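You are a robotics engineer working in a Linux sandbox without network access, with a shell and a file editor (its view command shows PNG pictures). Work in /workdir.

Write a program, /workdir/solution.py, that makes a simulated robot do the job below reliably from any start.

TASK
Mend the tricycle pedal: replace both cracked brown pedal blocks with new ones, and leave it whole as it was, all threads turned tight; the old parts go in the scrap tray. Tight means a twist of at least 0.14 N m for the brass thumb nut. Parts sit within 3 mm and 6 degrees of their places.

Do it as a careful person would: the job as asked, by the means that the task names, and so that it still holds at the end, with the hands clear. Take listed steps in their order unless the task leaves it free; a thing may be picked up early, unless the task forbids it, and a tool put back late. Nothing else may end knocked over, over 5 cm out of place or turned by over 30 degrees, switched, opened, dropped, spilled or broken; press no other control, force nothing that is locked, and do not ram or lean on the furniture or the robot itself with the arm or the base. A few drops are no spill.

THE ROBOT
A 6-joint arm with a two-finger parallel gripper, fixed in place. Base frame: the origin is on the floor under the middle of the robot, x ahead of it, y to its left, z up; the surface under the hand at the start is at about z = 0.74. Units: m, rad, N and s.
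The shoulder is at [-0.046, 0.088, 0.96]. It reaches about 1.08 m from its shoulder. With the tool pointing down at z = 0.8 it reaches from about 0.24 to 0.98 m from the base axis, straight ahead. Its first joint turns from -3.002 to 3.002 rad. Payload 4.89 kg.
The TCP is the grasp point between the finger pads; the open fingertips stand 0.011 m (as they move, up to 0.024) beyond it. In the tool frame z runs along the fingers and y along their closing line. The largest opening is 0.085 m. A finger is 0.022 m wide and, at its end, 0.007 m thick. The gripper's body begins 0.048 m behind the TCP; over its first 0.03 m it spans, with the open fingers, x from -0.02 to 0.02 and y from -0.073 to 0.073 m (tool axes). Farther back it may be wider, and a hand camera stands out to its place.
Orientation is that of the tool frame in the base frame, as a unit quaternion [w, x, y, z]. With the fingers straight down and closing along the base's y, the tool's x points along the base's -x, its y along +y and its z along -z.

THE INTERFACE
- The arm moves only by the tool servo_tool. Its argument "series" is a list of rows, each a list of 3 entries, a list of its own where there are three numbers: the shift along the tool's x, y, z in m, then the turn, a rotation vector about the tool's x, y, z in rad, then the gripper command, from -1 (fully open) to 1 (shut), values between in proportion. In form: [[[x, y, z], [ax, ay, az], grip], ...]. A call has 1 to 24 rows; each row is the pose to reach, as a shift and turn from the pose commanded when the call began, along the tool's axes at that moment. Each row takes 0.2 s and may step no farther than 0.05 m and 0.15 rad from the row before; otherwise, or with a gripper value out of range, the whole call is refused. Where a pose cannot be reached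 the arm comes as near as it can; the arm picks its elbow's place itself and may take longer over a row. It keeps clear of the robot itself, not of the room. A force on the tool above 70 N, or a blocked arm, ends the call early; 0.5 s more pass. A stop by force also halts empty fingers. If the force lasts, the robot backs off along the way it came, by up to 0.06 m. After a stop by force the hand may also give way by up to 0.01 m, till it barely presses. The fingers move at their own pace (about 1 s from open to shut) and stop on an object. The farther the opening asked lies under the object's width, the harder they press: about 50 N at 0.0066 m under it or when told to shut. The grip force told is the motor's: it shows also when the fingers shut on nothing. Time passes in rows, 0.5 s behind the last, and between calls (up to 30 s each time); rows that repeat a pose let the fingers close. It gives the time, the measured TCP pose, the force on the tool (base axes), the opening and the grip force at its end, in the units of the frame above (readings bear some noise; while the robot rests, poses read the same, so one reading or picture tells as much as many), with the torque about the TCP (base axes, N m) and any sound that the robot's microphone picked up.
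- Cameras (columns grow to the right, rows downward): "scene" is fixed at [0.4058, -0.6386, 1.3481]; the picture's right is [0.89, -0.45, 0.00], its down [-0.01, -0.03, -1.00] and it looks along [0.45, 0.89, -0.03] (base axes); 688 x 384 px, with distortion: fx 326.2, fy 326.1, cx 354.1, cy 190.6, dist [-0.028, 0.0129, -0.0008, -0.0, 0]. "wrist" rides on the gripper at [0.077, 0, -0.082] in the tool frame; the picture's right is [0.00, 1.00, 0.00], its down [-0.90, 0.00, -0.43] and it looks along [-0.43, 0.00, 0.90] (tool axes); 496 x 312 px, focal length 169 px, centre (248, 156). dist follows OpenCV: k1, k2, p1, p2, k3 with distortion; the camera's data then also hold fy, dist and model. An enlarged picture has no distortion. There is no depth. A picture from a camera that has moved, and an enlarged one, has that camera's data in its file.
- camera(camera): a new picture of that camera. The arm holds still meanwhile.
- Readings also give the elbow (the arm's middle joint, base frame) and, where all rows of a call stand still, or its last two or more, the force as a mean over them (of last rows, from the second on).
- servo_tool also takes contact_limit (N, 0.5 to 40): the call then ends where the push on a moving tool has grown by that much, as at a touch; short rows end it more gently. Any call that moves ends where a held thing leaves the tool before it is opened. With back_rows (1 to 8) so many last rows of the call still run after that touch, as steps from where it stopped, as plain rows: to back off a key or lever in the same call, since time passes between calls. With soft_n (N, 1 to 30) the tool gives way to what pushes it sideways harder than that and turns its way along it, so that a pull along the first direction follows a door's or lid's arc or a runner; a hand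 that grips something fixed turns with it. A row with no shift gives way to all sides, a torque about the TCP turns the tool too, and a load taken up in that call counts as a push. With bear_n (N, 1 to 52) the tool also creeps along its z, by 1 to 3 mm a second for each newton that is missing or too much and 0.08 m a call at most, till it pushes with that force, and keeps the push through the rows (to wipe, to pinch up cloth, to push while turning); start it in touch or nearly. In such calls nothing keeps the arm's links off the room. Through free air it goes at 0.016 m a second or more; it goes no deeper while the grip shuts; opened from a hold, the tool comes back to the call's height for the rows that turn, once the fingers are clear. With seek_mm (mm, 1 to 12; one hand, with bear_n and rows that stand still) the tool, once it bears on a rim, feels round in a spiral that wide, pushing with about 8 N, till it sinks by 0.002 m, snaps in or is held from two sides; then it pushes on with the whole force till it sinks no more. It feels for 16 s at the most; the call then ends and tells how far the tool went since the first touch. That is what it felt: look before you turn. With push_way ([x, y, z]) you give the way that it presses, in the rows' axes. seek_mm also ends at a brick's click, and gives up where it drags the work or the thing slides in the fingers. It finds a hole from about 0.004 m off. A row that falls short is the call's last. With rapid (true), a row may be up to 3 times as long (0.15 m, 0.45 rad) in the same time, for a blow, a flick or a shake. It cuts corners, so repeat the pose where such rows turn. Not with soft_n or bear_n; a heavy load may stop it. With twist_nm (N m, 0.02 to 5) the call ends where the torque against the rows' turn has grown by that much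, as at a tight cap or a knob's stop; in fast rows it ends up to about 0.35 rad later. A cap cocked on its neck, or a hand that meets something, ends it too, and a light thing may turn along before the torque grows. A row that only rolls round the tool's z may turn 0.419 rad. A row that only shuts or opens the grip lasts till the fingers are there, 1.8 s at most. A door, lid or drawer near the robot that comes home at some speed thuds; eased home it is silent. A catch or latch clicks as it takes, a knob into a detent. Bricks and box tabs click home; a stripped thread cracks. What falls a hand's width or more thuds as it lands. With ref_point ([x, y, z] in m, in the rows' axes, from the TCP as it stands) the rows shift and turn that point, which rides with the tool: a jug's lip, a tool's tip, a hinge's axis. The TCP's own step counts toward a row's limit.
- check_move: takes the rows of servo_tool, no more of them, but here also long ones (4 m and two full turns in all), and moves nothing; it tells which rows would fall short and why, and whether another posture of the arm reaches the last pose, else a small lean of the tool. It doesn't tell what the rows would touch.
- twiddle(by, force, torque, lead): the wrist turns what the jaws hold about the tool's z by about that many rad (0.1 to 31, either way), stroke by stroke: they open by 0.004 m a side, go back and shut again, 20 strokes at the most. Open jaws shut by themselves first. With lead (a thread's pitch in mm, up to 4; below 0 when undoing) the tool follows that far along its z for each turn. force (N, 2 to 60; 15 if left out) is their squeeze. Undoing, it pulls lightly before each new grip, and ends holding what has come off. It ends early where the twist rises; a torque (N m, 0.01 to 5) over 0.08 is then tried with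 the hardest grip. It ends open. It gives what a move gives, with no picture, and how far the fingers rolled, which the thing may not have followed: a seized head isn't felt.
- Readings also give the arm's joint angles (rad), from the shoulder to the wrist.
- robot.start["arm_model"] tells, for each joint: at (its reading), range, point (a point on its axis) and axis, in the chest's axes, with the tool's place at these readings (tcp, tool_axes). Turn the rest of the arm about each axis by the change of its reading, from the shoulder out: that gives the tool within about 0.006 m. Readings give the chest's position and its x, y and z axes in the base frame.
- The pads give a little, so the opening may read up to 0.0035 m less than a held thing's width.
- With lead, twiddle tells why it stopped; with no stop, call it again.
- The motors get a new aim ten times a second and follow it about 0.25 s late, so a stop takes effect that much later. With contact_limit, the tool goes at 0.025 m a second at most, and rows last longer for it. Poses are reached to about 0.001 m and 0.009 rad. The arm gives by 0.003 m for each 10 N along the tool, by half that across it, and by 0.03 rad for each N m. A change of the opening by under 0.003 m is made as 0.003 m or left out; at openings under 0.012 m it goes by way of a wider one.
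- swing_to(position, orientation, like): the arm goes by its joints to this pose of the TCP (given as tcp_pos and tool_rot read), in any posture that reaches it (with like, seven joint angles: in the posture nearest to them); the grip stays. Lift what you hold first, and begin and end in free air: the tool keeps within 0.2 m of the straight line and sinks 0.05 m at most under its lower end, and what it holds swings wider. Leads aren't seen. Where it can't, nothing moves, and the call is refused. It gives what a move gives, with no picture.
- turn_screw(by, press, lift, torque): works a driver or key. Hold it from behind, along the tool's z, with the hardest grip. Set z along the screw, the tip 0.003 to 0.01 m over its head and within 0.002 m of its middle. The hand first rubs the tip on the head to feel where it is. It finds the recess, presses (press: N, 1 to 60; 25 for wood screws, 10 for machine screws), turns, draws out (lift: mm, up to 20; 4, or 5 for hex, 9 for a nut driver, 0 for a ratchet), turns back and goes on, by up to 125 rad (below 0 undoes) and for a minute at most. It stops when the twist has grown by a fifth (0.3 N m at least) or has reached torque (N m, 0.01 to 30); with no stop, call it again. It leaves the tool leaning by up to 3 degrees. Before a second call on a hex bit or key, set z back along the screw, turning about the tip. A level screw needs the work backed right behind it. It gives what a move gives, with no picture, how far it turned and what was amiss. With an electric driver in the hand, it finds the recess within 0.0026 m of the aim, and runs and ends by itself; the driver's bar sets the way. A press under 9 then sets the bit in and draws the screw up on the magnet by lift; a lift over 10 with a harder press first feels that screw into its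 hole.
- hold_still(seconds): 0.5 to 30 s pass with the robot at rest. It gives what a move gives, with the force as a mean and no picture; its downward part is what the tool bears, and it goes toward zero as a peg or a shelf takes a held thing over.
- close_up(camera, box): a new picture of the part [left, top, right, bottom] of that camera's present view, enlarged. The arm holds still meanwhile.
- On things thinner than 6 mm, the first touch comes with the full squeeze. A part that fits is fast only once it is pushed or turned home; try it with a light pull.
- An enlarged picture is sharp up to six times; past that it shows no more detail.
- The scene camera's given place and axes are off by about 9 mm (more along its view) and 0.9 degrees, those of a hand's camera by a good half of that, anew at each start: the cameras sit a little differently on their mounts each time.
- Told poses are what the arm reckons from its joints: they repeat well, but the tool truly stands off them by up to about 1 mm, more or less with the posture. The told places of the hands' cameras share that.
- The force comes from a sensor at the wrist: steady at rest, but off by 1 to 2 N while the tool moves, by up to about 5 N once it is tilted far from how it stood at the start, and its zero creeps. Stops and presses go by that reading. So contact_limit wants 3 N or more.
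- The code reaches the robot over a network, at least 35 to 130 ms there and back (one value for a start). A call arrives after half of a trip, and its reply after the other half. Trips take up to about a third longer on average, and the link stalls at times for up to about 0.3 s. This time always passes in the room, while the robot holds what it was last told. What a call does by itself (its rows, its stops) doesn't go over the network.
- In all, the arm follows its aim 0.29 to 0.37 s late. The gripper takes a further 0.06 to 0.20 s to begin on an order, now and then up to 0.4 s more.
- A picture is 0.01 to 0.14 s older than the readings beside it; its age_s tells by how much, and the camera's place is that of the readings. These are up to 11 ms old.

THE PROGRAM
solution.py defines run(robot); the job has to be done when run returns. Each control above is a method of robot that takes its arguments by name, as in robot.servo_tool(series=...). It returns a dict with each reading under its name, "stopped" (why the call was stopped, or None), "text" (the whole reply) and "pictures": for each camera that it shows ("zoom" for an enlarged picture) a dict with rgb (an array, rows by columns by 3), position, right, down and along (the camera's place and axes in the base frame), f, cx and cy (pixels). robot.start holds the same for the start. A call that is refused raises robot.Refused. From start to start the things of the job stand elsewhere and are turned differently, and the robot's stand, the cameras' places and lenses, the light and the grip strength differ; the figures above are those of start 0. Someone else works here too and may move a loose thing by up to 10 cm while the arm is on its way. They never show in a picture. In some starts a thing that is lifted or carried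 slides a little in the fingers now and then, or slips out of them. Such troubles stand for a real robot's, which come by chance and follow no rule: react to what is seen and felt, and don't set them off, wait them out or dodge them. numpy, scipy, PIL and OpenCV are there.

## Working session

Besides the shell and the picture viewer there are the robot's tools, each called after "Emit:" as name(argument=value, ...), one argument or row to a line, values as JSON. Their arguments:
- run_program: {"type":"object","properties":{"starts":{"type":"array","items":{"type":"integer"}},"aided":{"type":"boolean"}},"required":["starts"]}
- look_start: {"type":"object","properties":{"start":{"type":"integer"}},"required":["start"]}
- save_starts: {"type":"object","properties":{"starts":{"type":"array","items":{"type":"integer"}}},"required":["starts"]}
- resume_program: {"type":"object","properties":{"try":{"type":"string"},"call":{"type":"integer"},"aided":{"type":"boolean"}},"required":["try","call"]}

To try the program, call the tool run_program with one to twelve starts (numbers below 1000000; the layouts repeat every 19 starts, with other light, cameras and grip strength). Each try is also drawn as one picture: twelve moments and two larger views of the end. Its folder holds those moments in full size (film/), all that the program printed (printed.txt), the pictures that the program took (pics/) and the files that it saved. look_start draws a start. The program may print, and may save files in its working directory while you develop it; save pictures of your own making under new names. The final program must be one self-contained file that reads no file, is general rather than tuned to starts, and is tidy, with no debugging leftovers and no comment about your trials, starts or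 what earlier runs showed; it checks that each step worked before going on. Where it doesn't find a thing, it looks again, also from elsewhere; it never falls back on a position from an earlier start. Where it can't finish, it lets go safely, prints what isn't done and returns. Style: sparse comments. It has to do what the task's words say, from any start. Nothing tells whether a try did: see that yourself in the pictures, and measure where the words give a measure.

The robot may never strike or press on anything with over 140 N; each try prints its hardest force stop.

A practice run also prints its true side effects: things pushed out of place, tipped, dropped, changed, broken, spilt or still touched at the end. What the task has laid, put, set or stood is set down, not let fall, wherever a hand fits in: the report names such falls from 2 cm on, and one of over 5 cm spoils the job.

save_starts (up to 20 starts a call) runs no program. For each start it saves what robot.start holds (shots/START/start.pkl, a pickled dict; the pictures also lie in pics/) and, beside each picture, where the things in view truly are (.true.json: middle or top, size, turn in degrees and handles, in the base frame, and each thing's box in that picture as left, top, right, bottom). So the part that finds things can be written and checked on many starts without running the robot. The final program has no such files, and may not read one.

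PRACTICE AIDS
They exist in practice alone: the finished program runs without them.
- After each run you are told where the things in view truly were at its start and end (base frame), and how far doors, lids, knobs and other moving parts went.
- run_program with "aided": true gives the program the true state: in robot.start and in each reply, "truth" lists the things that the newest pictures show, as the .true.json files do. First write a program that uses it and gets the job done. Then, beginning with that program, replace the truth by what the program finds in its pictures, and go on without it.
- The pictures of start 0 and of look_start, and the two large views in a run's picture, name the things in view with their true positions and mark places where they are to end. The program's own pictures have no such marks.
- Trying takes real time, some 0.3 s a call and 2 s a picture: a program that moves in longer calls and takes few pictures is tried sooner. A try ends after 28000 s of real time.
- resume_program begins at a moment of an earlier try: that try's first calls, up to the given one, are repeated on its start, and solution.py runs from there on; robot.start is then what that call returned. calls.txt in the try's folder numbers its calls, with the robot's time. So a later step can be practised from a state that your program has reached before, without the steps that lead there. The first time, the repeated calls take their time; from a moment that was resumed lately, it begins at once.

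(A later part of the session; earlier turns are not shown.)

```bash
cd /workdir && cat src/f_scout.py
```

```text
# ---------------------------------------------------------------- looking

WOOD_OVER_GREY = np.array([0.17, 0.27])


def wooden(view, wood):
    off = view.tint - wood
    return (np.abs(off[..., 0]) < 0.14) & (off[..., 1] > -0.13) & (off[..., 1] < 0.2)


def stand_hints(view, level):
    """Where green patches of the stand's size lie amid wood, each with that wood's tint."""
    greyish = (np.abs(view.tint - (0.02, 0.06)) < (0.1, 0.14)).all(-1) & (view.light > 4.2)
    if greyish.sum() < 200:
        return []
    grey = np.median(view.tint[greyish], axis=0)
    warm, yellow = (view.tint - grey).transpose(2, 0, 1)
    green = (warm < -0.07) & (warm > -0.33) & (yellow > 0.02) & (view.light > 3.6)
    wood = wooden(view, grey + WOOD_OVER_GREY) & (view.light > 4.2)
    found = []
    for patch in blobs(green, 0.015 * view.f / (view.eye[2, 3] - level), 30):
        stand, half = enclosing(view.on_level(pixels_of(patch), level + STAND_FOOT), level)
        rim = np.vstack([loop(oblong(170, 130, 60), 0), loop(oblong(200, 160, 75), 0)])
        rim = view.project(apply(stand, rim))
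        column, row = rim[view.inside(rim)].round().astype(int).T
        amid = wood[row, column]
        if 0.035 < half[0] < 0.1 and 0.015 < half[1] < 0.08 and amid.sum() > 0.35 * len(rim):
            found.append((amid.sum(), stand, np.median(view.tint[row, column][amid], axis=0)))
    return [hint[1:] for hint in sorted(found, key=lambda hint: -hint[0])]


def best_fit(views, shape, guesses, reach, screens=(), freedom=FLAT):
    """Tries the guessed poses on the first picture; gives the best of them refined on all, and its support."""
    tried = sorted((views[0].align(shape, T, reach, screens) for T in guesses), key=lambda found: -found[1])
    fits = [fit(views, shape, T, freedom, 3 * MM, screens) for T, _ in tried[:4]]
    return max(((T, backing(views, shape, T, screens)) for T in fits), key=lambda found: found[1])


def backing(views, shape, T, screens=()):
    return float(np.mean([view.support(shape, T, screens) for view in views]))


def turned(T, angles):
    return [nudged(T, np.r_[0, 0, 0, Z * angle]) for angle in angles]


class Scout:
    """Finds things with the hand's camera and keeps the bench up to date."""
    SURE = 0.42

    def __init__(self, pilot):
        self.pilot, self.arm, self.bench = pilot, pilot.arm, pilot.bench
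        self.whole = View(self.arm.robot.start["pictures"]["wrist"])
        self.mount = np.eye(4)
        self.wood = None

    def snap(self, point=None, span=None):
        """A whole picture, or one enlarged to show `span` metres round the point."""
        if point is None:
            picture = self.arm.robot.camera(camera="wrist")["pictures"]["wrist"]
        else:
            frame = self.whole
            frame.eye = self.arm.T @ self.arm.lens @ self.mount
            size = frame.size * np.clip(span * frame.pixels_per_metre(point) / frame.size[1], 1 / 6, 1)
            corner = np.clip(frame.project(point) - size / 2, 0, frame.size - size)
            window = [int(round(a)) for a in (*corner, *(corner + size))]
            picture = self.arm.robot.close_up(camera="wrist", box=window)["pictures"]["zoom"]
        return View(picture, self.mount, [(hand_shape(round(self.arm.width, 3)), self.arm.T)])

    def load(self):
        held = self.pilot.held
        return [] if held is None else [(held.kind.shape, self.arm.T @ self.pilot.grip)]

    def sight_plate(self):
        """Measures how the plate has turned about its hub in the fingers."""
        shape, T = self.load()[0]
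        view = self.snap(T[:3, 3], 0.11)
        fits = [fit([view], shape, guess, FLAT, 2 * MM) for guess in turned(T, np.arange(-4, 5) * 0.08)]
        best = max(fits, key=lambda found: view.support(shape, found))
        if view.support(shape, best) < self.SURE:
            raise Setback("the end plate sits badly in the fingers")
        self.pilot.grip = inv(self.arm.T) @ pose(T[:3, 3], best[:3, :3])

    # the pedal

    def glide(self, goal):
        self.arm.follow(line(self.arm.T, shifted(self.arm.T, Z * max(goal[2, 3] - self.arm.T[2, 3], 0))))
        self.arm.follow(self.arm.sweep(self.arm.T, goal))

    def find_pedal(self):
        """Scans from high up, turning to both sides, and looks closer at what resembles the stand."""
        bench, home = self.bench, self.pilot.outward(self.arm.T[:3, 3])
        level = TABLE + BOARD_THICKNESS if bench.stand is None else bench.level
        for radius, turn in itertools.product((0.55, 0.68), (0, 0.55, -0.55, 1.1, -1.1)):
            spot = self.arm.hub * (1, 1, 0) + radius * rot(Z * (home + turn))[:, 0] + Z * (level + 0.36)
            T = pose(spot, facing(home + turn))
            if not self.arm.reaches(T):
                continue
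            self.glide(T)
            for stand, wood in stand_hints(self.snap(), level)[:2]:
                middle = stand[:3, 3] + Z * 0.06
                self.glide(self.pilot.vantage(middle, 0.36, self.pilot.outward(middle)))
                view = self.snap(middle, 0.24)
                guesses = turned(stand, np.arange(18 if bench.stand is None else 36) * np.pi / 18)
                stand, support = best_fit([view], bench.pedal(), guesses, 0.04, self.load(), LEVEL)
                if support > self.SURE:
                    stand[2, 3] = level
                    bench.stand, self.wood = stand, wood
                    return
        raise Stuck("the pedal isn't in sight")

    def broadside(self):
        """The heading across the pedal's length, away from the robot."""
        outward = self.pilot.outward(self.bench.stand[:3, 3])
        return outward + wrap(bearing(self.bench.stand[:3, 1]) - outward, np.pi)

    def circle_pedal(self, stops):
        """Yields pictures of the pedal from the stops (turn, lean, distance) that the arm gets to."""
        for turn, lean, distance in stops:
            middle = apply(self.bench.stand, Z * 0.1)
            T = self.pilot.vantage(middle, distance, self.broadside() + turn, lean)
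            if self.arm.reaches(T) and self.pilot.plan(T):
                self.pilot.travel(T)
                yield self.snap(middle - Z * 0.02, 0.17)

    def calibrate(self):
        """Measures the camera's place on the hand, and the pedal's on the table, from several sides."""
        bench, shape = self.bench, self.bench.pedal()
        views, rows, places = [], [np.c_[np.zeros((3, 3)), 0.05 * np.eye(3)]], [np.zeros(3)]
        stops = [(0, 0, 0.32), (0, 0, 0.2), (0, 0.6, 0.2), (1.57, 0, 0.3), (1.57, 0, 0.19), (2.5, 0, 0.19),
                 (-1.57, 0, 0.19), (-1.57, 0.45, 0.2), (-1.57, 0, 0.3), (-2.5, 0, 0.19)]
        for view in self.circle_pedal(stops):
            T, support = best_fit([view], shape, turned(bench.stand, (0, -0.07, 0.07)), 0.03, freedom=LEVEL)
            if support > self.SURE - 0.1:
                views.append(view)
                rows.append(np.c_[np.eye(3), -view.told[:3, :3]])
                places.append(T[:3, 3] - view.told[:3, :3] @ self.mount[:3, 3])
                both = np.linalg.lstsq(np.vstack(rows), np.concatenate(places), rcond=None)[0]
                bench.stand, self.mount = pose(both[:3], T[:3, :3]), pose(both[3:])
        if len(views) < 4:
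            raise Setback("too few clear pictures of the pedal")
        bench.stand, self.mount = calibrate(views, shape, bench.stand, self.mount)
        if backing(views, shape, bench.stand) < self.SURE:
            raise Setback("the pictures of the pedal don't agree")

    def pedal_in_place(self, post):
        """Looks from where the hand is whether the post still stands where it did."""
        bench, shape = self.bench, self.bench.pedal()
        view = self.snap(apply(bench.stand, Z * 0.07), 0.17)
        T = fit([view], shape, bench.stand, FLAT, 2 * MM, self.load())
        drift = apart(apply(T, X * post), apply(bench.stand, X * post))
        return drift < 0.9 * MM and view.support(shape, T, self.load()) > self.SURE + 0.1

    def remeasure_pedal(self):
        bench, shape = self.bench, self.bench.pedal()
        for _ in range(2):
            views = list(self.circle_pedal([(turn, 0, 0.21) for turn in (1.57, 0, -1.57)]))
            stand, support = best_fit(views, shape, turned(bench.stand, (0, -0.1, 0.1)), 0.02)
            if support > self.SURE:
                bench.stand = stand
                return
            self.find_pedal()
        raise Stuck("the pedal can't be measured")

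    # the board and the tray

    def survey(self):
        bench, broadside, views, wood = self.bench, self.broadside(), [], []
        for along in (-0.12, 0.12):
            self.pilot.visit(apply(bench.stand, X * along) + 0.08 * rot(Z * broadside)[:, 0], 0.42, broadside)
            view = self.snap()
            floor = view.floor(bench.level)
            bare = wooden(view, self.wood) & (view.brightness(60) > -0.5) & ~view.mask(view.screens, 3)
            nearby = np.linalg.norm(floor - bench.stand[:3, 3], axis=2) < 0.15
            patch = max(blobs(cv2.morphologyEx(bare.astype(np.uint8), cv2.MORPH_OPEN, disc(8))),
                        key=lambda patch: (patch & nearby).sum())
            self.wood = np.median(view.tint[patch], axis=0)
            views.append(view)
            wood.append(floor[patch])
        board, half = enclosing(np.vstack(wood), bench.level)
        bench.set_board(board if board[:3, 1] @ (board[:3, 3] - self.arm.hub) > 0 else board @ pose(R=rot(Z * np.pi)), half)
        self.find_tray(views)
        return views

    def lookouts(self, near):
        """Yields whole pictures of the bench: first round the given place, then farther off, then from other sides."""
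        x, y = self.bench.board_half
        spots = apply(self.bench.board, [(a * x, b * y, 0) for a in (-0.9, 0, 0.9) for b in (0.3, -1.2)])
        spots = [np.r_[near[:2], self.bench.level]] + sorted(spots, key=lambda spot: apart(spot, near))
        for turn, spot in [(0, spots[0]), (1.6, spots[0])] + list(itertools.product((0, -1.6, 1.6), spots[1:])):
            heading = self.pilot.outward(spot) + turn
            try:
                self.pilot.visit(spot + 0.05 * rot(Z * heading)[:, 0], 0.3, heading)
            except NoWay:
                continue
            yield self.snap()

    def find_tray(self, views=()):
        bench = self.bench
        near, bench.tray = (bench.stand if bench.tray is None else bench.tray)[:3, 3], None
        for view in itertools.chain(views, self.lookouts(near)):
            floor = view.floor(bench.level)
            odd = np.where(bench.on_board(floor, 4 * MM), ~wooden(view, self.wood), np.abs(view.brightness(70)) > 0.25)
            odd &= bench.in_range(floor) & ~view.mask(view.screens + bench.things() + self.load(), 4)
            for patch in blobs(odd, 2, 200):
                tray, half = enclosing(view.on_level(pixels_of(patch), bench.level + 0.015), bench.level)
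                if np.all(np.abs(half - TRAY_HALF) < 0.03):
                    self.pilot.visit(tray[:3, 3], 0.25, self.pilot.outward(tray[:3, 3]))
                    if self.see_tray(turned(tray, np.arange(20) * np.pi / 20)):
                        return
        raise Stuck("the scrap tray isn't in sight")

    def see_tray(self, guesses):
        view = self.snap(guesses[0][:3, 3], 0.2)
        tray, support = best_fit([view], TRAY_RIM, guesses, 0.02, self.load() + self.bench.loose())
        if support > self.SURE + 0.15:
            self.bench.tray = tray
        return support > self.SURE + 0.15

    # loose parts

    def coloured(self, view, colour, scale):
        warm, yellow = (view.tint - self.wood).transpose(2, 0, 1)
        bright = view.brightness(0.06 * scale)
        if colour == "white":
            on_wood = self.bench.on_board(view.floor(self.bench.level), 4 * MM)
            return (yellow < -0.12) & (warm < -0.04) & (warm > -0.26) & (bright > np.where(on_wood, -0.6, 0.2))
        if colour == "black":
            return (bright < -0.55) & (yellow < -0.12)
        if colour == "brown":
            return (bright < -0.5) & (yellow > -0.16) & (warm > -0.1) & (warm < 0.25)
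        if colour == "red":
            return (warm > 0.2) & (yellow < 0.1)
        return (yellow > 0.22) | ((bright > 0.35) & (yellow > -0.12))

    def hints(self, view, part):
        """Places where the picture shows a patch of the part's colour and about its size."""
        bench, shape = self.bench, part.kind.shape
        floor = view.floor(bench.level)
        scale = view.pixels_per_metre(floor[len(floor) // 2, floor.shape[1] // 2])
        mask = self.coloured(view, part.kind.colour, scale) & bench.in_range(floor)
        mask &= ~view.mask(view.screens + bench.loose(part), 2 * MM * scale + 1)
        known = view.mask([(bench.pedal(), bench.stand), (TRAY, bench.tray)], 3 * MM * scale + 1)
        sides = np.sort(np.ptp(shape.corners, axis=0))
        found = []
        for rank, region in enumerate((mask & ~known, mask & known)[:1 if part.last_seen is None else 2]):
            for patch in blobs(region, 2 * MM * scale):
                point = view.on_level(pixels_of(patch).mean(0), bench.level + sides[0] / 2)
                share = patch.sum() / view.pixels_per_metre(point) ** 2 / (sides[1] * sides[2])
                if 0.12 < share < 3:
                    off = 0 if part.last_seen is None else apart(point, part.last_seen)
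                    found.append((rank + abs(np.log(share)) / 3 + 4 * off, point))
        return [point for _, point in sorted(found, key=lambda hint: hint[0])]

    def shows(self, views, part, T):
        """How well the pictures back the part at T: by its edges, if it is in sight and of the right colour."""
        shape, screens = part.kind.shape, self.bench.things(part)
        core = apply(T, shape.middle + 0.7 * (shape.points[::3] - shape.middle))
        if part.post is None and any(other.contains(apply(inv(place), core)).any() for other, place in screens):
            return 0.0
        front, shares = shape.middle if part.post is None else Z * part.kind.height, []
        for view in views:
            rows, columns = np.nonzero(view.mask([(shape, T)]))
            spots = np.c_[columns, rows][::max(1, len(rows) // 400)]
            seen = ~view.hidden(view.at_depth(spots, apply(T, front)), screens)
            colour = self.coloured(view, part.kind.colour, view.pixels_per_metre(T[:3, 3]))[spots[:, 1], spots[:, 0]]
            shares.append(min(colour[seen].sum() / (seen.sum() + 1) / 0.25, 1) * min(seen.sum() / (len(seen) + 1) / 0.4, 1))
        return backing(views, shape, T, screens) * max(shares)

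    def resting_poses(self, view, part, point):
        """For each way in which the part may lie at the point, the pose that suits the picture best."""
        kind, screens = part.kind, self.bench.things(part)
        for R, level in itertools.product(kind.rests, self.bench.levels(point, 0.02)):
            period = kind.period if abs(R[2, 2]) > 0.99 else np.pi if kind.shape is BLOCK_SHAPE else 2 * np.pi
            for quarter in np.arange(0, max(period, 0.1) - 0.01, np.pi / 2):
                tried = []
                for yaw in quarter + np.arange(8 if period else 1) * np.pi / 16:
                    T = kind.shape.resting(rot(Z * yaw) @ R, np.r_[point[:2], level])
                    middle = apply(T, kind.shape.middle)
                    T = shifted(T, view.on_level(view.project(point), middle[2]) - middle)
                    tried.append(view.align(kind.shape, T, 0.02, screens))
                for T, _ in sorted(tried, key=lambda found: -found[1])[:2]:
                    yield fit([view], kind.shape, T, FLAT, 3 * MM, screens)

    def identify(self, part, point):
        """Looks closely from three sides and works out how the part lies there, if it does."""
        shape, screens = part.kind.shape, self.bench.things(part)
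        heading = self.pilot.visit(point, 0.18, self.pilot.outward(point))
        views = [self.snap(point, 0.13)]

        def merit(T):
            return self.shows(views, part, T)

        point = min(self.hints(views[0], part) + [point + 0.04 * X], key=lambda hint: apart(hint, point))
        poses = list(self.resting_poses(views[0], part, point))
        best = max(poses, key=merit)
        if merit(best) < self.SURE - 0.12:
            return False
        point = apply(best, shape.middle)
        for turn in (-0.9, 0.9):
            self.pilot.visit(point, 0.18, heading + turn, 0.6)
            views.append(self.snap(point, 0.05 + part.kind.size))
        best = max((fit(views, shape, T, FLAT, 4 * MM, screens) for T in poses), key=merit)
        slides = [k * 6 * MM * axis for axis in best[:3, :3].T if abs(axis[2]) < 0.1 for k in (-2, -1, 1, 2)]
        best = max([best] + [fit(views, shape, shifted(best, by), FLAT, 2 * MM, screens) for by in slides], key=merit)
        askew = fit(views, shape, best, FREE, 4 * MM, screens, 12)
        if merit(best) < min(merit(askew) - 0.12, 0.62):
            best = askew
        if merit(best) < self.SURE + 0.1 or not self.bench.in_range(apply(best, shape.middle)):
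            return False
        part.T = best
        return True

    def search(self, part, views=()):
        part.T, tried = None, []
        near = self.bench.stand[:3, 3] if part.last_seen is None else part.last_seen
        for view in itertools.chain(views, self.lookouts(near)):
            for point in self.hints(view, part)[:3]:
                if sum(apart(point, old) < 0.02 for old in tried) < 2:
                    tried.append(point)
                    with contextlib.suppress(NoWay):
                        if self.identify(part, point):
                            return
        raise Missing(f"the {part.kind.name} isn't in sight")

    def refine(self, part):
        """Measures a loose part from where the hand is; False if it isn't where it was."""
        shape, screens = part.kind.shape, self.bench.things(part)
        middle = apply(part.T, shape.middle)
        view = self.snap(middle, 0.03 + part.kind.size)
        slid = view.align(shape, part.T, 8 * MM, screens)[0]
        best = max((fit([view], shape, T, FLAT, 2 * MM, screens) for T in (part.T, slid)),
                   key=lambda T: view.support(shape, T, screens))
        if self.shows([view], part, best) < self.SURE:
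            part.lose(middle)
            return False
        part.T = best
        return True

    def check_on(self, part):
        """Goes to see whether a loose part is where it was, and searches for it if not."""
        if part.T is not None:
            middle = apply(part.T, part.kind.shape.middle)
            self.pilot.visit(middle, 0.2, self.pilot.outward(middle))
            self.refine(part)
        if part.T is None:
            self.search(part)

    def sits_on(self, part, post):
        """Looks from two sides whether the part is on that post, and how high."""
        bench, kind, seat = self.bench, part.kind, self.bench.seat(part.kind, post)
        middle = apply(seat, kind.shape.middle)
        views = []
        part.post = post
        for turn in (0.5, -0.5):
            self.pilot.visit(middle, 0.18, self.broadside() + turn, 0.6)
            views.append(self.snap(middle, 0.04 + kind.size))
        known, rest = bench.stand, bench.pedal(part)
        bench.stand = fit(views, rest, known, LEVEL, 1.5 * MM, [(kind.shape, seat)])
        heights = np.arange(-1.5 * MM, min(kind.post_top - kind.seat, 12 * MM), 0.75 * MM)
        places = [shifted(bench.seat(kind, post), Z * height) for height in heights]
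        merits = [backing(views, kind.shape, T, [(rest, bench.stand)]) for T in places]
        best = np.argmax(merits - 0.06 * (heights > SEATED))
        part.proud = max(heights[best], 0.0)
        if self.shows(views, part, places[best]) < self.SURE + 0.03:
            part.lose(middle)
        bench.stand = known
        return part.post is not None

    def note_clutter(self, spot, span):
        """Notes where round the spot the board is bare, and where it bears some unknown thing."""
        bench, view = self.bench, self.snap(spot, span)
        scale = view.pixels_per_metre(spot)
        odd = (np.abs(view.tint - self.wood) > (0.18, 0.22)).any(-1) | (np.abs(view.brightness(8 * MM * scale)) > 0.3)
        covered = view.mask(view.screens + bench.things(), 6 * MM * scale) | view.mask(self.load(), 15 * MM * scale)
        odd = cv2.morphologyEx((odd & ~covered).astype(np.uint8), cv2.MORPH_OPEN, disc(max(1, MM * scale)))
        odd = cv2.dilate(odd, disc(3 * MM * scale)) > 0
        pixels = view.project(bench.cells)
        cells = np.flatnonzero(view.inside(pixels, 6) & (np.linalg.norm(bench.cells - spot, axis=1) < 0.7 * span))
        column, row = pixels[cells].round().astype(int).T
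        bench.seen[cells] |= ~covered[row, column]
        bench.cluttered[cells] |= odd[row, column]

    def look_over(self, spots):
        for spot in spots:
            self.pilot.visit(spot, 0.25, self.pilot.outward(spot))
            self.note_clutter(spot, 0.22)
```

```bash
cd /workdir && sed -n 1,280p src/g_job.py
```

```text
# ---------------------------------------------------------------- the job

PLAY = 14 * MM  # how much wider than a part the fingers open to take it
LEANS = (0, 0.3, -0.3, 0.5, -0.5, 0.65, -0.65, 0.79, -0.79, 0.92, -0.92, 1.07, -1.07)
SKEWS = (0, 0.33, -0.33, 0.66, -0.66)
PINCH = 4 * MM  # how far under a part's width the fingers are told to go
TOPPLING = 1.3  # let go at this tilt, the plate settles flat with its hub up
STROKE = 2.78  # the last joint rolls between this and its negative
TIGHT = 0.22  # N m


def anywhere(_):
    return True


def upright(T):
    return T[2, 2] > 0.97


def from_above(kind, T, heading):
    return pose(apply(T, Z * kind.hold) + Z * TIP, facing(heading))


def lowest_finger(tool, width):
    return apply(tool, [(x * 11 * MM, 0, tip_at(width - PINCH)) for x in (-1, 1)])[:, 2].min()


def from_aside(kind, T, heading, lean, waist, relief):
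    """A grip at that place along the part's z, raised to clear what is under the hand if it still holds well then."""
    beyond = (3 if kind is CAP and T[2, 2] < -0.97 else 8) * MM  # a cap has to be laid on its side with no drop
    middle = pose(apply(T, Z * waist), facing(heading, lean))
    width = span(kind, inv(middle) @ T, beyond)
    tip = tip_at(min(width, WIDEST) - PINCH)
    tool = backed_off(middle, tip - beyond)
    gap = relief.gaps(tool[None], hand_skin(opening_for(width)))[0]
    raised = shifted(tool, Z * np.clip(1.5 * MM - gap, 0, 14 * MM))
    return raised if span(kind, inv(raised) @ T, tip - 2.5 * MM) > width - 0.4 * MM else tool


def alike(a, b):
    step = inv(a) @ b
    return np.linalg.norm(step[:3, 3]) < 8 * MM and np.linalg.norm(rotvec(step[:3, :3])) < 0.25


def opening_for(width):
    return round(min(width + PLAY, WIDEST), 3)


def square_sides(kind, T):
    """Headings from which the fingers close squarely on a part at T, each with the place along its z to take it by."""
    if abs(T[2, 2]) > 0.97:
        step = HUB_FLATS if kind is PLATE and upright(T) else kind.period or np.pi / 8
        return [(bearing(T[:3, 0]) + turn, kind.waist) for turn in np.arange(0, 6.2, step)]
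    return [(bearing(T[:3, 2]) + k * np.pi / 2, kind.height / 2 if k % 2 else kind.waist) for k in range(4)]


def span(kind, hold, depth=TIP):
    """The width of what lies between the fingers, for a part's pose in the tool's frame."""
    x, y, z = apply(hold, kind.shape.points).T
    return 2 * np.abs(y[(np.abs(x) < 13 * MM) & (z < depth)]).max(initial=0)


class Fitter:
    """The handling of single parts."""

    def __init__(self, robot):
        self.arm, self.bench = Arm(robot), Bench()
        self.pilot = Pilot(self.arm, self.bench)
        self.scout = Scout(self.pilot)
        self.handled = None  # the part that the fingers hold or are going for

    # taking hold

    def grips(self, part, skews=(0,)):
        """Yields each free way to grip a loose part, the best first: the tool pose, its hover and the width across."""
        kind, T = part.kind, part.T
        relief = self.bench.relief(2 * MM, part)
        wished = self.pilot.outward(T[:3, 3])
        sides = sorted(square_sides(kind, T), key=lambda side: abs(wrap(side[0] - wished)))
        for skew, lean in itertools.product(skews, LEANS):
            tools = [from_above(kind, T, heading + skew) if upright(T) and lean == 0
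                     else from_aside(kind, T, heading + skew, lean, waist, relief) for heading, waist in sides]
            for tool in sorted(tools, key=lambda tool: round(span(kind, inv(tool) @ T), 2)):
                width = span(kind, inv(tool) @ T)
                hover = self.pilot.hover(tool, relief, opening_for(width))
                fumbled = any(alike(tool, other) for other in part.fumbles[-4:])
                if hover is not None and 10 * MM < width < WIDEST - 10 * MM and not fumbled:
                    yield tool, hover, width

    def close_on(self, part, T, tool, width):
        """Goes in from the hover and grips the part, which is at T."""
        arm, kind, self.handled = self.arm, part.kind, part
        if not arm.feel(tool, 4 * MM, 5):
            arm.settle(tool)
        part.T, part.last_seen = None, apply(T, kind.shape.middle)
        if arm.T[2, 3] > tool[2, 3] + 2.5 * MM:
            raise Setback("the fingers met something on the way in")
        grip = inv(arm.T) @ T
        grip[1, 3] = (inv(tool) @ T)[1, 3]
        arm.squeeze(width - PINCH - max(width - kind.width, 0) / 10, max(width, kind.width))
        self.pilot.held, self.pilot.grip = part, grip

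    def pick(self, part, tool, hover, width):
        """Takes a loose part up; False if a last look shows that it has moved."""
        self.arm.spread(opening_for(width))
        self.pilot.travel(hover)
        before = part.T
        if not self.scout.refine(part):
            return False
        change = part.T @ inv(before)
        if apart(apply(change, tool[:3, 3]), tool[:3, 3]) > 5 * MM:
            return False
        self.arm.slide(change @ hover)
        part.fumbles.append(change @ tool)
        self.close_on(part, part.T, change @ tool, width)
        self.arm.slide(shifted(self.arm.T, Z * 0.012))
        part.fumbles.clear()
        return True

    def fetch(self, part):
        """Ends with a loose part held upright from above, after setting it up and nearer where need be."""
        for _ in range(10):
            if part.T is None:
                self.scout.search(part)
            grip = next(self.grips(part), None)
            if grip and upright(part.T) and grip[0][2, 2] < -0.999:
                if self.pick(part, *grip):
                    return
            else:
                self.restage(part)
        raise Setback(f"no good hold on the {part.kind.name}")

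    def turnings(self, part):
        """Grips, each with an attitude nearer to upright that the part can then be given."""
        tilt = angle_between(part.T[:3, 2], Z)
        left = 0 if upright(part.T) else TOPPLING if part.kind is PLATE else 0 if tilt < 2.2 else tilt - np.pi / 2
        options = []
        for grip in self.grips(part):
            tool = grip[0]
            for axis in (tool[:3, 1], -tool[:3, 1], tool[:3, 0], -tool[:3, 0]):
                R = rot((tilt - left) * axis)
                steepness = min(-tool[2, 2], -(R @ tool[:3, 2])[2])
                if abs(angle_between(R @ part.T[:3, 2], Z) - left) < 0.05 and steepness > 0.45:
                    options.append((steepness, grip, R @ part.T[:3, :3]))
                    break
        return [option[1:] for option in sorted(options, key=lambda option: -option[0])]

    def restaging(self, part):
        """A grip, the attitude in which to set the part down, and a test for the pose that it is then to have."""
        for grip, R in self.turnings(part):
            if self.pilot.plan(grip[1]) and next(self.board_berths(part, inv(grip[0]) @ part.T, grip[2], R), None):
                return grip, R, anywhere

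        def can_go_on(T):
            trial = Part(part.kind)
            trial.T = T
            return upright(T) or len(self.turnings(trial)) > 2

        for grip in self.grips(part, SKEWS):
            berths = self.board_berths(part, inv(grip[0]) @ part.T, grip[2], part.T[:3, :3])
            if self.pilot.plan(grip[1]) and any(can_go_on(berth[0]) for berth in itertools.islice(berths, 30)):
                return grip, part.T[:3, :3], can_go_on
        raise Stuck(f"the {part.kind.name} lies where the hand can't get at it")

    def restage(self, part):
        """Moves a part to a free spot, turning it toward upright, or else so that it can be turned next."""
        grip, R, suits = self.restaging(part)
        if self.pick(part, *grip):
            self.park(part, R, suits)
            part.lose(part.last_seen)

    # setting down

    def parking(self, part):
        spots = self.bench.free_spots(0.036, self.bench.stand[:3, 3], part)
        return [spot for spot in spots if self.arm.reaches(pose(spot + Z * 0.19, facing(self.pilot.outward(spot))))]

    def berths(self, part, hold, width, R, spots, gap=24 * MM):
        """Yields ways to set a part down in attitude R, turned about the vertical: its pose, the tool's and the hover."""
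        shape = part.kind.shape
        relief, roomy = self.bench.relief(4 * MM, part), self.bench.relief(gap, part)
        offset = bearing(self.arm.T[:3, 1]) - bearing(R @ hold[1, :3])
        for spot, turn in itertools.product(spots, sorted(np.arange(-7, 9) * np.pi / 8, key=abs)):
            T = shape.resting(rot(Z * (offset + turn)) @ R, spot)
            tool = T @ inv(hold)
            short = spot[2] + MM - lowest_finger(tool, width)
            if short < 10 * MM and roomy.gaps(T[None], shape.points)[0] > -MM:
                tool = shifted(tool, Z * max(short, 0))
                hover = self.pilot.hover(tool, relief, opening_for(width))
                if hover is not None:
                    yield T, tool, hover

    def board_berths(self, part, hold, width, R):
        berths = self.berths(part, hold, width, R, self.parking(part)[:60])
        return (berth for berth in berths if self.bench.is_clear(part.kind.shape, berth[0]))

    def set_down(self, part, T, tool, hover):
        """Lowers the held part from over its place till it bears, and lets go."""
        arm = self.arm
        arm.follow(line(arm.T, shifted(tool, Z * (arm.T[2, 3] - tool[2, 3]))))
        if not arm.feel(shifted(tool, Z * 5 * MM), 4 * MM):
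            arm.feel(shifted(tool, -Z * 7 * MM), 1 * MM)
        if arm.T[2, 3] > tool[2, 3] + 12 * MM:
            arm.slide(shifted(arm.T, Z * 0.02))
            return False
        self.let_go(arm.width + PLAY - 2 * MM)
        part.T, part.last_seen = T, apply(T, part.kind.shape.middle)
        arm.slide(hover)
        self.scout.refine(part)
        return True

    def let_go(self, opening):
        self.arm.spread(opening)
        self.arm.rest()
        self.pilot.held = self.handled = None

    def over(self, tool):
        return shifted(tool, Z * (self.pilot.CRUISE + self.pilot.CLEARANCE))

    def surroundings(self):
        """Spots on the board round the pedal, from one end to the other."""
        bench = self.bench
        x, y, _ = apply(inv(bench.board), bench.stand[:3, 3])
        offsets = [(-0.21, -0.02), (-0.12, 0.04), (0, 0.12), (0.12, 0.04), (0.21, -0.02)]
        return apply(bench.board, [(x + along, y + across, 0) for along, across in offsets])

    def park(self, part, R=None, suits=anywhere):
        bench = self.bench
        if R is None:
            R = rot(Z * bearing((self.arm.T @ self.pilot.grip)[:3, 0]))
        for attempt in range(10):
            berths = self.board_berths(part, self.pilot.grip, self.arm.width, R)
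            berth = next((b for b in berths if suits(b[0]) and self.pilot.plan(self.over(b[1]))), None)
            if berth is None:
                bench.cluttered[:] = bench.seen[:] = False
                suits = anywhere
                self.scout.look_over(self.surroundings())
                continue
            spot = np.r_[apply(berth[0], part.kind.shape.middle)[:2], bench.level]
            self.pilot.travel(self.over(berth[1]))
            self.scout.note_clutter(spot, 0.12)
            if attempt > 5 or bench.is_clear(part.kind.shape, berth[0]):
                if self.set_down(part, *berth):
                    return
                bench.cluttered |= np.linalg.norm(bench.cells - spot, axis=1) < part.kind.size / 2
        raise Stuck(f"no room to set the {part.kind.name} down")

    def scrap(self, part):
        """Sets the held part down in the tray, in the attitude that it has."""
        bench, R = self.bench, (self.arm.T @ self.pilot.grip)[:3, :3]
        for _ in range(5):
            grid = [(x, y, TRAY_FLOOR) for x in np.linspace(-0.03, 0.03, 5) for y in np.linspace(-0.026, 0.026, 5)]
            others = [apply(T, shape.middle) for shape, T in bench.loose()]
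            spots = sorted(apply(bench.tray, grid), key=lambda spot: 0.1 * apart(spot, bench.stand[:3, 3])
                           + 2 * abs(apply(inv(bench.tray), spot)[1]) / 3 - min([0.06] + [apart(spot, o) for o in others]))
            berth = next(self.berths(part, self.pilot.grip, self.arm.width, R, spots, 6 * MM), None)
            if berth is None:
                break
            self.pilot.travel(self.over(berth[1]))
            before = bench.tray
            if not self.scout.see_tray([before]):
                self.scout.find_tray()
            elif apart(before[:3, 3], bench.tray[:3, 3]) < 4 * MM and self.set_down(part, *berth):
                return
        raise Setback("no room in the scrap tray")

    # on the pedal

    def work_heading(self):
        """Along the pedal's length, so that the fingers close across it."""
        stand = self.bench.stand
        base = self.arm.posture(pose(stand[:3, 3] + Z * 0.15, facing(0)))[0][0]
        return base + wrap(bearing(stand[:3, 0]) - base, np.pi)

    def go_over_post(self, post, tool_at, height):
        """Hovers over a tool pose that depends on the pedal's, and makes sure that the pedal is still there."""
        self.pilot.travel(shifted(tool_at(), Z * height))
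        if not self.scout.pedal_in_place(post):
```

```bash
cd /workdir && sed -n 281,530p src/g_job.py; cat dev/wrap.py; cat dev/e14.py dev/e15.py; cat dev/tr.sh
```

```text
            self.scout.remeasure_pedal()
            self.pilot.travel(shifted(tool_at(), Z * height))
        return tool_at()

    def take_off(self, part):
        arm, kind, post = self.arm, part.kind, part.post
        arm.spread(kind.width + PLAY - 2 * MM)

        def place():
            return shifted(self.bench.seat(kind, post), Z * part.proud)

        tool = self.go_over_post(post, lambda: from_above(kind, place(), self.work_heading()),
                                 PEDAL_TOP + 0.02 - kind.seat - kind.hold)
        self.close_on(part, place(), tool, kind.width)
        if kind is NUT:
            self.unscrew(tool)
        foot = (arm.T @ self.pilot.grip)[2, 3]
        clear = shifted(arm.T, Z * (self.bench.level + kind.post_top + 4 * MM - foot))
        if arm.feel(clear, (1 if kind is CAP else 4) * MM, 20 if kind is CAP else 7):
            raise Setback(f"the {kind.name} won't come off")
        part.post = None

    def regrip(self, tool, roll, opening=NUT.width - PINCH):
        """Opens a little, rolls the wrist round and grips the nut again."""
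        arm = self.arm
        arm.spread(NUT.width + 6 * MM)
        arm.twist(roll - arm.roll)
        arm.settle(arm.rolled(tool, roll))
        arm.squeeze(opening, NUT.width)

    def unscrew(self, tool):
        arm, rise = self.arm, STROKE / np.pi * PITCH
        for stroke in range(14):
            self.regrip(shifted(tool, Z * min(stroke, 7) * rise), STROKE)
            arm.twist(-2 * STROKE, -1.2 * rise)
            start, pull = arm.T, arm.force[2]
            arm.servo([np.r_[-Z * 2 * MM, 0, 0, 0]])
            if arm.force[2] > pull - 2.5 and arm.T[2, 3] > start[2, 3] + MM:
                return
            arm.servo([np.r_[Z * 2 * MM, 0, 0, 0]])
        raise Setback("the thumb nut won't come off")

    def lower_onto(self, kind, aim):
        """Lowers the held part over its post, feeling round for the hole; gives the aim that found it."""
        arm = self.arm
        arm.feel(shifted(aim, Z * (kind.post_top - kind.seat + 3 * MM)), 4 * MM)
        for offset in np.vstack([np.zeros((1, 2)), circle(0.8, 6), circle(1.5, 10), circle(2.2, 14)]) * MM:
            goal = shifted(aim, (*offset, 0))
            caught = shifted(goal, Z * (kind.caught - kind.seat))
            arm.settle(shifted(goal, Z * (arm.T[2, 3] - goal[2, 3])))
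            arm.feel(shifted(caught, -Z * 2 * MM), (2 if kind.height > 0.03 else 1.5) * MM)
            if arm.T[2, 3] < caught[2, 3]:
                return goal
            arm.slide(shifted(arm.T, Z * 2.5 * MM))
        raise Setback(f"the {kind.name} won't go on")

    def slide_home(self, kind, goal):
        """Takes the part on down its post, giving way sideways, till it bears on its seat."""
        arm = self.arm
        for limit, stride in ((8, 4 * MM), (8, MM), (12, MM), (16, MM)):
            left = arm.T[2, 3] - goal[2, 3] + (3 * MM if stride < 2 * MM else -4 * MM)
            if left > stride:
                rows = line(arm.T, shifted(arm.T, -Z * left), stride)[1:]
                arm.run_through(rows, contact_limit=limit, soft_n=2)
            if stride < 2 * MM and arm.T[2, 3] < goal[2, 3] + SEATED:
                return
        raise Setback(f"the {kind.name} won't go home")

    def press_home(self, goal):
        """Pushes the cap on till it snaps, or else with well over the force that this takes."""
        arm = self.arm
        for force in (14, 22):
            arm.sounds = ""
            arm.feel(shifted(goal, -Z * 12 * MM), 0.7 * MM, force)
            home = arm.T[2, 3] < goal[2, 3] + SEATED
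            arm.slide(shifted(arm.T, Z * 2 * MM))
            if "snap" in arm.sounds:
                return
        if not home:
            raise Setback("the dust cap won't go home")

    def put_on(self, part, post):
        arm, kind = self.arm, part.kind

        def aim():
            seat, heading = self.bench.seat(kind, post), self.work_heading()
            tools = [T @ inv(self.pilot.grip) for T in turned(seat, np.arange(0, 6.28, kind.period or np.pi / 36))]
            return min(tools, key=lambda tool: (not arm.reaches(tool), abs(wrap(bearing(-tool[:3, 0]) - heading))))

        height = PEDAL_TOP + 0.018 - kind.seat
        self.go_over_post(post, aim, height)
        if kind is PLATE:
            self.scout.sight_plate()
            arm.slide(shifted(aim(), Z * height))
        tool = self.lower_onto(kind, aim())
        if kind is CAP:
            self.press_home(tool)
        elif kind is not NUT:
            self.slide_home(kind, tool)
        part.post, part.proud = post, 0.0
        if kind is NUT:
            self.screw_on()
        self.let_go(kind.width + (6 * MM if kind is NUT else PLAY - 4 * MM))
        self.rise()

    def rise(self):
        height = self.bench.level + PEDAL_TOP + 0.018 + TIP
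        self.arm.slide(shifted(self.arm.T, Z * max(height - self.arm.T[2, 3], 0)))

    def screw_on(self):
        arm, sink = self.arm, STROKE / np.pi * PITCH
        tool = arm.T
        for stroke in range(10):
            if stroke:
                self.regrip(shifted(tool, -Z * min(stroke * sink, 5 * MM)), -STROKE)
            start = arm.roll
            arm.twist(STROKE - start, sink * (STROKE - start) / (2 * STROKE), twist_nm=0.08)
            if arm.stopped and self.tighten():
                return
        raise Setback("the thumb nut won't go tight")

    def tighten(self):
        """Turns on slowly with the hardest grip; True once two fresh grips have both met the full twist."""
        tool = self.arm.T
        for twists in ((TIGHT - 0.03, TIGHT - 0.03, TIGHT - 0.05), (TIGHT, TIGHT - 0.02, TIGHT - 0.04)):
            self.regrip(tool, -1.0, 0.0)
            if not any(self.wrench(twist) for twist in twists):
                return False
        return True

    def wrench(self, twist):
        self.arm.rest(2.0)
        self.arm.servo([np.r_[0, 0, 0, Z * 0.03 * k] for k in range(1, 25)], twist_nm=twist)
        return bool(self.arm.stopped)

    # whole steps

    def recover(self, setback):
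        """Frees the hand after a setback; at the pedal, sees where that has left it and the part."""
        arm, bench, part, spot = self.arm, self.bench, self.handled, self.arm.T[:3, 3]
        carried = self.pilot.held is not None and part.post is None
        if carried and not isinstance(setback, Slipped):
            self.park(part)
            part.lose(part.last_seen)
        else:
            if carried:
                part.lose(spot)
            self.let_go(max(arm.width, 0.024) + 6 * MM)
            arm.slide(backed_off(arm.T, 0.04))
        if part is None or apart(spot, bench.stand[:3, 3]) > 0.06:
            return
        self.scout.remeasure_pedal()
        taken = [other.post for other in bench.parts if other is not part and other.kind.shape is part.kind.shape]
        for post in part.kind.posts:
            near = apart(bench.seat(part.kind, post)[:3, 3], spot) < 0.02
            if near and post not in taken and (part.post == post or isinstance(setback, Slipped)):
                self.scout.sits_on(part, post)

    def persist(self, step, *arguments):
        setback = None
        for _ in range(10):
            try:
                if setback is not None:
                    self.recover(setback)
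                return step(*arguments)
            except (Setback, self.arm.robot.Refused) as trouble:
                print(f"Trying again: {trouble}")
                setback = trouble
        raise Stuck("too many setbacks")

    def retire(self):
        """Sets down what the hand still holds and takes the hand clear."""
        part = self.pilot.held
        with contextlib.suppress(Setback, Stuck, self.arm.robot.Refused):
            if part is not None and part.post is None:
                self.park(part)
        with contextlib.suppress(Setback, self.arm.robot.Refused):
            if self.pilot.held is not None and self.pilot.held.post is not None:
                self.let_go(self.arm.width + 6 * MM)
            self.arm.slide(backed_off(self.arm.T, 0.06))

    def get_bearings(self):
        self.scout.find_pedal()
        self.scout.calibrate()
        views = self.scout.survey()
        for part in self.bench.parts:
            if part.kind is NEW and part.T is None:
                self.scout.search(part, views)
        self.scout.look_over(self.surroundings())

    def lay_aside(self, part):
        if part.post is not None:
            self.take_off(part)
            self.park(part)
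        if part.T is None:
            with contextlib.suppress(Missing):  # it is sought again when its turn comes
                self.scout.search(part)

    def discard(self, part):
        if part.post is not None:
            self.take_off(part)
            self.scrap(part)
        if part.T is None:
            with contextlib.suppress(Missing):  # it is sought again at the end
                self.see_scrapped(part)

    def see_scrapped(self, part):
        for _ in range(5):
            self.scout.check_on(part)
            if self.bench.in_tray(apply(part.T, part.kind.shape.middle), 8 * MM):
                return
            grip = next((grip for grip in self.grips(part, SKEWS) if self.pilot.plan(grip[1])), None)
            if grip and self.pick(part, *grip):
                self.scrap(part)
        raise Setback("an old block won't stay in the scrap tray")

    def refit(self, kind, post):
        """Fits a part of that kind: one that is badly on the post, or is lost, or else the nearest."""
        spares = [part for part in self.bench.parts if part.kind is kind and part.post in (None, post)]
        part = min(spares, key=lambda p: (p.post is None, 0 if p.T is None else apart(p.T[:3, 3], self.arm.hub)))
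        if part.post is None:
            self.fetch(part)
        else:
            self.take_off(part)
        self.put_on(part, post)
        if not self.scout.sits_on(part, post) or part.proud > SEATED:
            raise Setback(f"the {kind.name} isn't in its seat")


def run(robot):
    fitter = Fitter(robot)
    stack = [Part(kind, post) for kind in (OLD, PLATE, NUT, BUSH, CAP) for post in kind.posts]
    old, kept = stack[:2], stack[2:]
    fitter.bench.parts = stack + [Part(NEW), Part(NEW)]
    steps = [("find the pedal, the tray and the new blocks", fitter.get_bearings)]
    steps += [(f"take the {part.kind.name} off", fitter.lay_aside, part) for part in reversed(kept)]
    steps += [("put an old block in the scrap tray", fitter.discard, part) for part in old]
    steps += [(f"fit the {kind.name}", fitter.refit, kind, post)
              for kind in (NEW, PLATE, NUT, BUSH, CAP) for post in kind.posts]
    steps += [("see that an old block is in the scrap tray", fitter.see_scrapped, part) for part in old]
    try:
        while steps:
            fitter.persist(*steps[0][1:])
            steps.pop(0)
        print("The pedal is mended.")
    except Stuck as trouble:
        print(f"Stopped: {trouble}. Not done: {'; '.join(step[0] for step in steps)}.")
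    fitter.retire()


# ======== DEV WRAPPER ========
import io, sys, pickle, time, traceback
np.set_printoptions(precision=4, suppress=True, linewidth=170)
LOG = []; STATE = dict(truth={}, t=0.0, n=0, call=0)
class Proxy:
    def __init__(s, robot):
        s._r = robot; s.start = robot.start; s.Refused = robot.Refused
    def __getattr__(s, name):
        def call(**kw):
            r = getattr(s._r, name)(**kw)
            STATE['call'] += 1
            if STATE['call'] > 1600: raise KeyError('dev limit')
            STATE['t'] = r.get('time_s', STATE['t'])
            if 'pictures' in r and r['pictures']: STATE['things'] = r.get('truth'); STATE['pic'] = list(r['pictures'].values())[0]
            if (r.get('stopped') and 'as was asked' not in r['stopped'] and 'amount asked' not in r['stopped']) or r.get('heard'):
                say('  .', name, 'stopped:', str(r.get('stopped'))[:60], 'heard:', r.get('heard'), np.array(r['tcp_pos']), np.array(r['wrist_force']), r['grip_width'])
            return r
        return call
def say(*a): print(f"[{STATE['call']:4d} {STATE['t']:6.1f}]", *a)
NAMES = {'new block': 'new white', 'old block': 'cracked', 'end plate': 'red end', 'thumb nut': 'thumb nut', 'spindle bush': 'bush', 'dust cap': 'dust cap'}
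def vs_truth(kind, T):
    if T is None: return None
    mid = apply(T, kind.shape.middle)
    L = [t for t in STATE.get('things') or [] if NAMES[kind.name] in t['name'] and 'centre' in t]
    txt = f"at {mid.round(4)} tilt {np.degrees(angle_between(T[:3,2],Z)):.1f}"
    if not L: return txt
    t = min(L, key=lambda t: np.linalg.norm(mid - t['centre']))
    return txt + f" err {((mid - t['centre']) / MM).round(1)} true tilt {t['tilt']}"
def trace(cls, name, after=None, before=None):
    f = getattr(cls, name)
    def g(self, *a, **k):
        if before: before(self, *a)
        r = f(self, *a, **k)
        if after: after(self, r, *a)
        return r
    setattr(cls, name, g)
def keep(self, view, *a):
    p = STATE['pic']
    ok, png = cv2.imencode('.png', np.asarray(p['rgb'])[:, :, ::-1])
    LOG.append(dict(call=STATE['call'], who=[f.name for f in traceback.extract_stack()[-7:-2] if f.name != 'g'], pic={k: v for k, v in p.items() if k != 'rgb'}, png=png, T=self.arm.T, width=self.arm.width, mount=self.mount, wood=self.wood,
        truth=STATE.get('things'), stand=self.bench.stand, tray=self.bench.tray, board=(self.bench.board, self.bench.board_half),
        parts=[(q.kind.name, q.post, q.T) for q in self.bench.parts], cells=(self.bench.seen, self.bench.cluttered) if self.bench.seen is None else (self.bench.seen.copy(), self.bench.cluttered.copy()), held=None if self.pilot.held is None else self.bench.parts.index(self.pilot.held), grip=self.pilot.grip))
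trace(Scout, 'snap', keep)
def stand_txt(b):
    L = [t for t in STATE.get('things') or [] if 'stand' in t['name']]
    return f"{b.stand[:3,3]} yaw {np.degrees(bearing(b.stand[:3,0])):.2f} " + (f"true {L[0]['centre']} {L[0]['yaw']}" if L else '')
trace(Scout, 'find_pedal', lambda s, r: say('pedal', stand_txt(s.bench), 'wood', s.wood))
trace(Scout, 'calibrate', lambda s, r: say('calib', stand_txt(s.bench), 'mount', (s.mount[:3, 3] / MM).round(1), np.degrees(rotvec(s.mount[:3, :3])).round(2)))
trace(Scout, 'remeasure_pedal', lambda s, r: say('REMEASURED', stand_txt(s.bench)))
trace(Scout, 'survey', lambda s, r: say('board', s.bench.board[:3, 3], s.bench.board_half, 'tray', s.bench.tray[:3, 3], np.degrees(bearing(s.bench.tray[:3, 0])).round(1)))
trace(Scout, 'identify', lambda s, r, part, point: say('identify', part.kind.name, point.round(3), r, vs_truth(part.kind, part.T), np.round(STATE.get('shows', 0), 2)))
trace(Scout, 'shows', lambda s, r, *a: (STATE.update(shows=r), STATE.setdefault('all', []).append(r)))
trace(Scout, 'sits_on', before=lambda *a: STATE.update(all=[]))
trace(Scout, 'refine', lambda s, r, part: say('refine', part.kind.name, r, vs_truth(part.kind, part.T), round(STATE['shows'], 2)))
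trace(Scout, 'look_over', lambda s, r, *a: say('looked over', s.bench.seen.mean().round(2), s.bench.cluttered.mean().round(3)))
trace(Scout, 'sits_on', lambda s, r, part, post: say('sits_on', part.kind.name, post, r, round(part.proud * 1000, 1), round(max(STATE['all']), 2), vs_truth(part.kind, s.bench.seat(part.kind, post))))
trace(Scout, 'see_tray', lambda s, r, g: say('see_tray', r, s.bench.tray is not None and (s.bench.tray[:3, 3], round(np.degrees(bearing(s.bench.tray[:3, 0])), 1))))
for n in ('lay_aside', 'discard', 'refit', 'restage', 'see_scrapped'):
    trace(Fitter, n, before=lambda s, part, *a, n=n: say('==', n, getattr(part, 'kind', part).name))
trace(Fitter, 'wrench', lambda s, r, t: STATE.setdefault('tw', []).append((round(t, 2), r, round(s.arm.roll, 2), round(float(s.arm.torque[2]), 2))))
trace(Fitter, 'tighten', lambda s, r: say('tighten', r, STATE.pop('tw', None), s.arm.T[2, 3]))
trace(Arm, 'feel', lambda s, r, goal, *a: STATE.get('verbose') and say('   feel', r, ((s.T - goal)[:3, 3] / MM).round(1), goal[:3, 3], s.force, s.width))
trace(Fitter, 'lower_onto', before=lambda s, *a: STATE.update(verbose=True))
trace(Fitter, 'lower_onto', lambda s, *a: STATE.update(verbose=False))
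trace(Fitter, 'recover', before=lambda s, *a: STATE.update(verbose=False))
trace(Fitter, 'lower_onto', lambda s, r, kind, aim: say('lowered', kind.name, ((r - aim)[:3, 3] / MM).round(1), ((s.arm.T - r)[:3, 3] / MM).round(1), s.arm.force))
trace(Fitter, 'slide_home', lambda s, r, kind, aim: say('home', kind.name, ((s.arm.T - aim)[:3, 3] / MM).round(1), np.degrees(rotvec(s.arm.T[:3, :3] @ aim[:3, :3].T)).round(1), s.arm.force))
trace(Fitter, 'press_home', lambda s, r, aim: say('pressed', ((s.arm.T - aim)[:3, 3] / MM).round(1), s.arm.force))
trace(Fitter, 'pick', before=lambda s, part, tool, hover, width: say('pick', part.kind.name, 'tool z', tool[:3, 2].round(2), 'y', tool[:3, 1].round(2), 'width', round(width * 1000)))
trace(Fitter, 'set_down', lambda s, r, part, T, tool, hover: say('set_down', r, 'tool z', tool[:3, 2].round(2), vs_truth(part.kind, T)))
trace(Fitter, 'regrip', lambda s, *a: STATE.update(strokes=STATE.get('strokes', 0) + 1))
trace(Fitter, 'screw_on', lambda s, *a: say('strokes', STATE['strokes']), before=lambda *a: STATE.update(strokes=0))
_run = run
def run(robot):
    t0 = time.process_time()
    OUT, BUF = sys.stdout, io.StringIO(); sys.stdout = BUF
    try:
        _run(Proxy(robot))
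    except Exception:
        print(traceback.format_exc()[-900:])
    say('cpu', round(time.process_time() - t0), 'pictures', len(LOG))
    sys.stdout = OUT; open('trace.txt', 'w').write(BUF.getvalue())
    print('\n'.join(l[:170] for l in BUF.getvalue().split('\n') if l and (l[0] != '[' or 'cpu' in l))[-700:])
    pickle.dump(LOG, open('log.pkl', 'wb'))

def _run(robot):
    f = Fitter(robot); arm, b = f.arm, f.bench
    rng = np.random.default_rng(int(np.asarray(robot.start['pictures']['wrist']['rgb']).sum()) % 100000)
    cap, bush, plate = Part(CAP, 0.0), Part(BUSH, 0.0), Part(PLATE, 0.0)
    nuts, old = [Part(NUT, post) for post in RODS], [Part(OLD, post) for post in RODS]
    b.parts = [*old, Part(NEW), Part(NEW), plate, *nuts, bush, cap]
    f.persist(f.get_bearings)
    def drop(part, lean, h):
        spot = f.parking(part)[rng.integers(3, 25)]
        out = f.pilot.outward(spot)
        for turn in rng.permutation([2.0, -2.0, 2.6, -2.6, 1.3, -1.3]):
            T = pose(spot + Z * (h + 0.03), facing(out + turn, -lean))
            if arm.reaches(T) and f.pilot.hover(T, b.relief(0.01), 0.04) is not None and f.pilot.plan(shifted(T, Z * 0.05)):
                f.pilot.travel(shifted(T, Z * 0.05)); arm.slide(T); break
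        else: say('no drop pose'); return f.park(part)
        say('DROP', part.kind.name, lean, h)
        f.let_go(0.05); arm.rest(2); part.lose(arm.T[:3, 3]); arm.slide(backed_off(arm.T, 0.04))
    def hold(part):
        if part.post is not None: f.take_off(part)
        else: f.fetch(part)
    for part in (cap, bush, nuts[0]):
        try:
            for lean, h in ((1.05, 0.03), (0.3, 0.15), (0.7, 0.09)):
                f.persist(lambda: (hold(part), drop(part, lean, h)))
            f.persist(lambda: (hold(part), f.park(part)))
        except Stuck as e:
            print('STUCK', part.kind.name, e); say('truth', [(t['name'], t['centre'], t['tilt']) for t in STATE.get('things') or [] if NAMES[part.kind.name] in t['name']])
    f.retire()

def _run(robot):
    f = Fitter(robot); arm, b = f.arm, f.bench
    rng = np.random.default_rng(int(np.asarray(robot.start['pictures']['wrist']['rgb']).sum()) % 100000)
    cap, bush, plate = Part(CAP, 0.0), Part(BUSH, 0.0), Part(PLATE, 0.0)
    nuts, old = [Part(NUT, post) for post in RODS], [Part(OLD, post) for post in RODS]
    b.parts = [*old, Part(NEW), Part(NEW), plate, *nuts, bush, cap]
    f.persist(f.get_bearings)
    def drop(part, lean, h):
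        spot = f.parking(part)[rng.integers(3, 25)]
        out = f.pilot.outward(spot)
        for turn in rng.permutation([2.0, -2.0, 2.6, -2.6, 1.3, -1.3]):
            T = pose(spot + Z * (h + 0.03), facing(out + turn, -lean) if part.kind is NEW or h > 0.12 else facing(out + turn) @ rot(X * lean))
            if arm.reaches(T) and f.pilot.hover(T, b.relief(0.01), 0.04) is not None and f.pilot.plan(shifted(T, Z * 0.05)):
                f.pilot.travel(shifted(T, Z * 0.05)); arm.slide(T); break
        else: say('no drop pose'); return f.park(part)
        say('DROP', part.kind.name, lean, h)
        f.let_go(0.05); arm.rest(2); part.lose(arm.T[:3, 3]); arm.slide(backed_off(arm.T, 0.04))
    def hold(part):
        if part.post is not None: f.take_off(part)
        else: f.fetch(part)
    for part in (cap, bush, *nuts): f.persist(f.lay_aside, part)
    for part in (plate, b.parts[2]):
        try:
            for lean, h in ((1.05, 0.06), (0.3, 0.15), (0.9, 0.14), (1.05, 0.1)):
                f.persist(lambda: (hold(part), drop(part, lean, h)))
            f.persist(lambda: (hold(part), f.park(part)))
        except Stuck as e:
            print('STUCK', part.kind.name, e); say('truth', [(t['name'], t['centre'], t['tilt']) for t in STATE.get('things') or [] if NAMES[part.kind.name] in t['name']])
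    f.retire()
#!/bin/bash
# tr.sh RUN pattern
grep -E "$2" /workdir/runs/$1*/trace.txt | sed -E 's/ +/ /g; s/dust |spindle |thumb |end |new //; s/^\[ ?([0-9]+) [0-9.]+\]/\1/; s/at \[[^]]*\] //; s/ y \[[^]]*\]//; s/tool z //; s/True //; s/err \[[^]]*\] //' | cut -c1-${3:-110}
```

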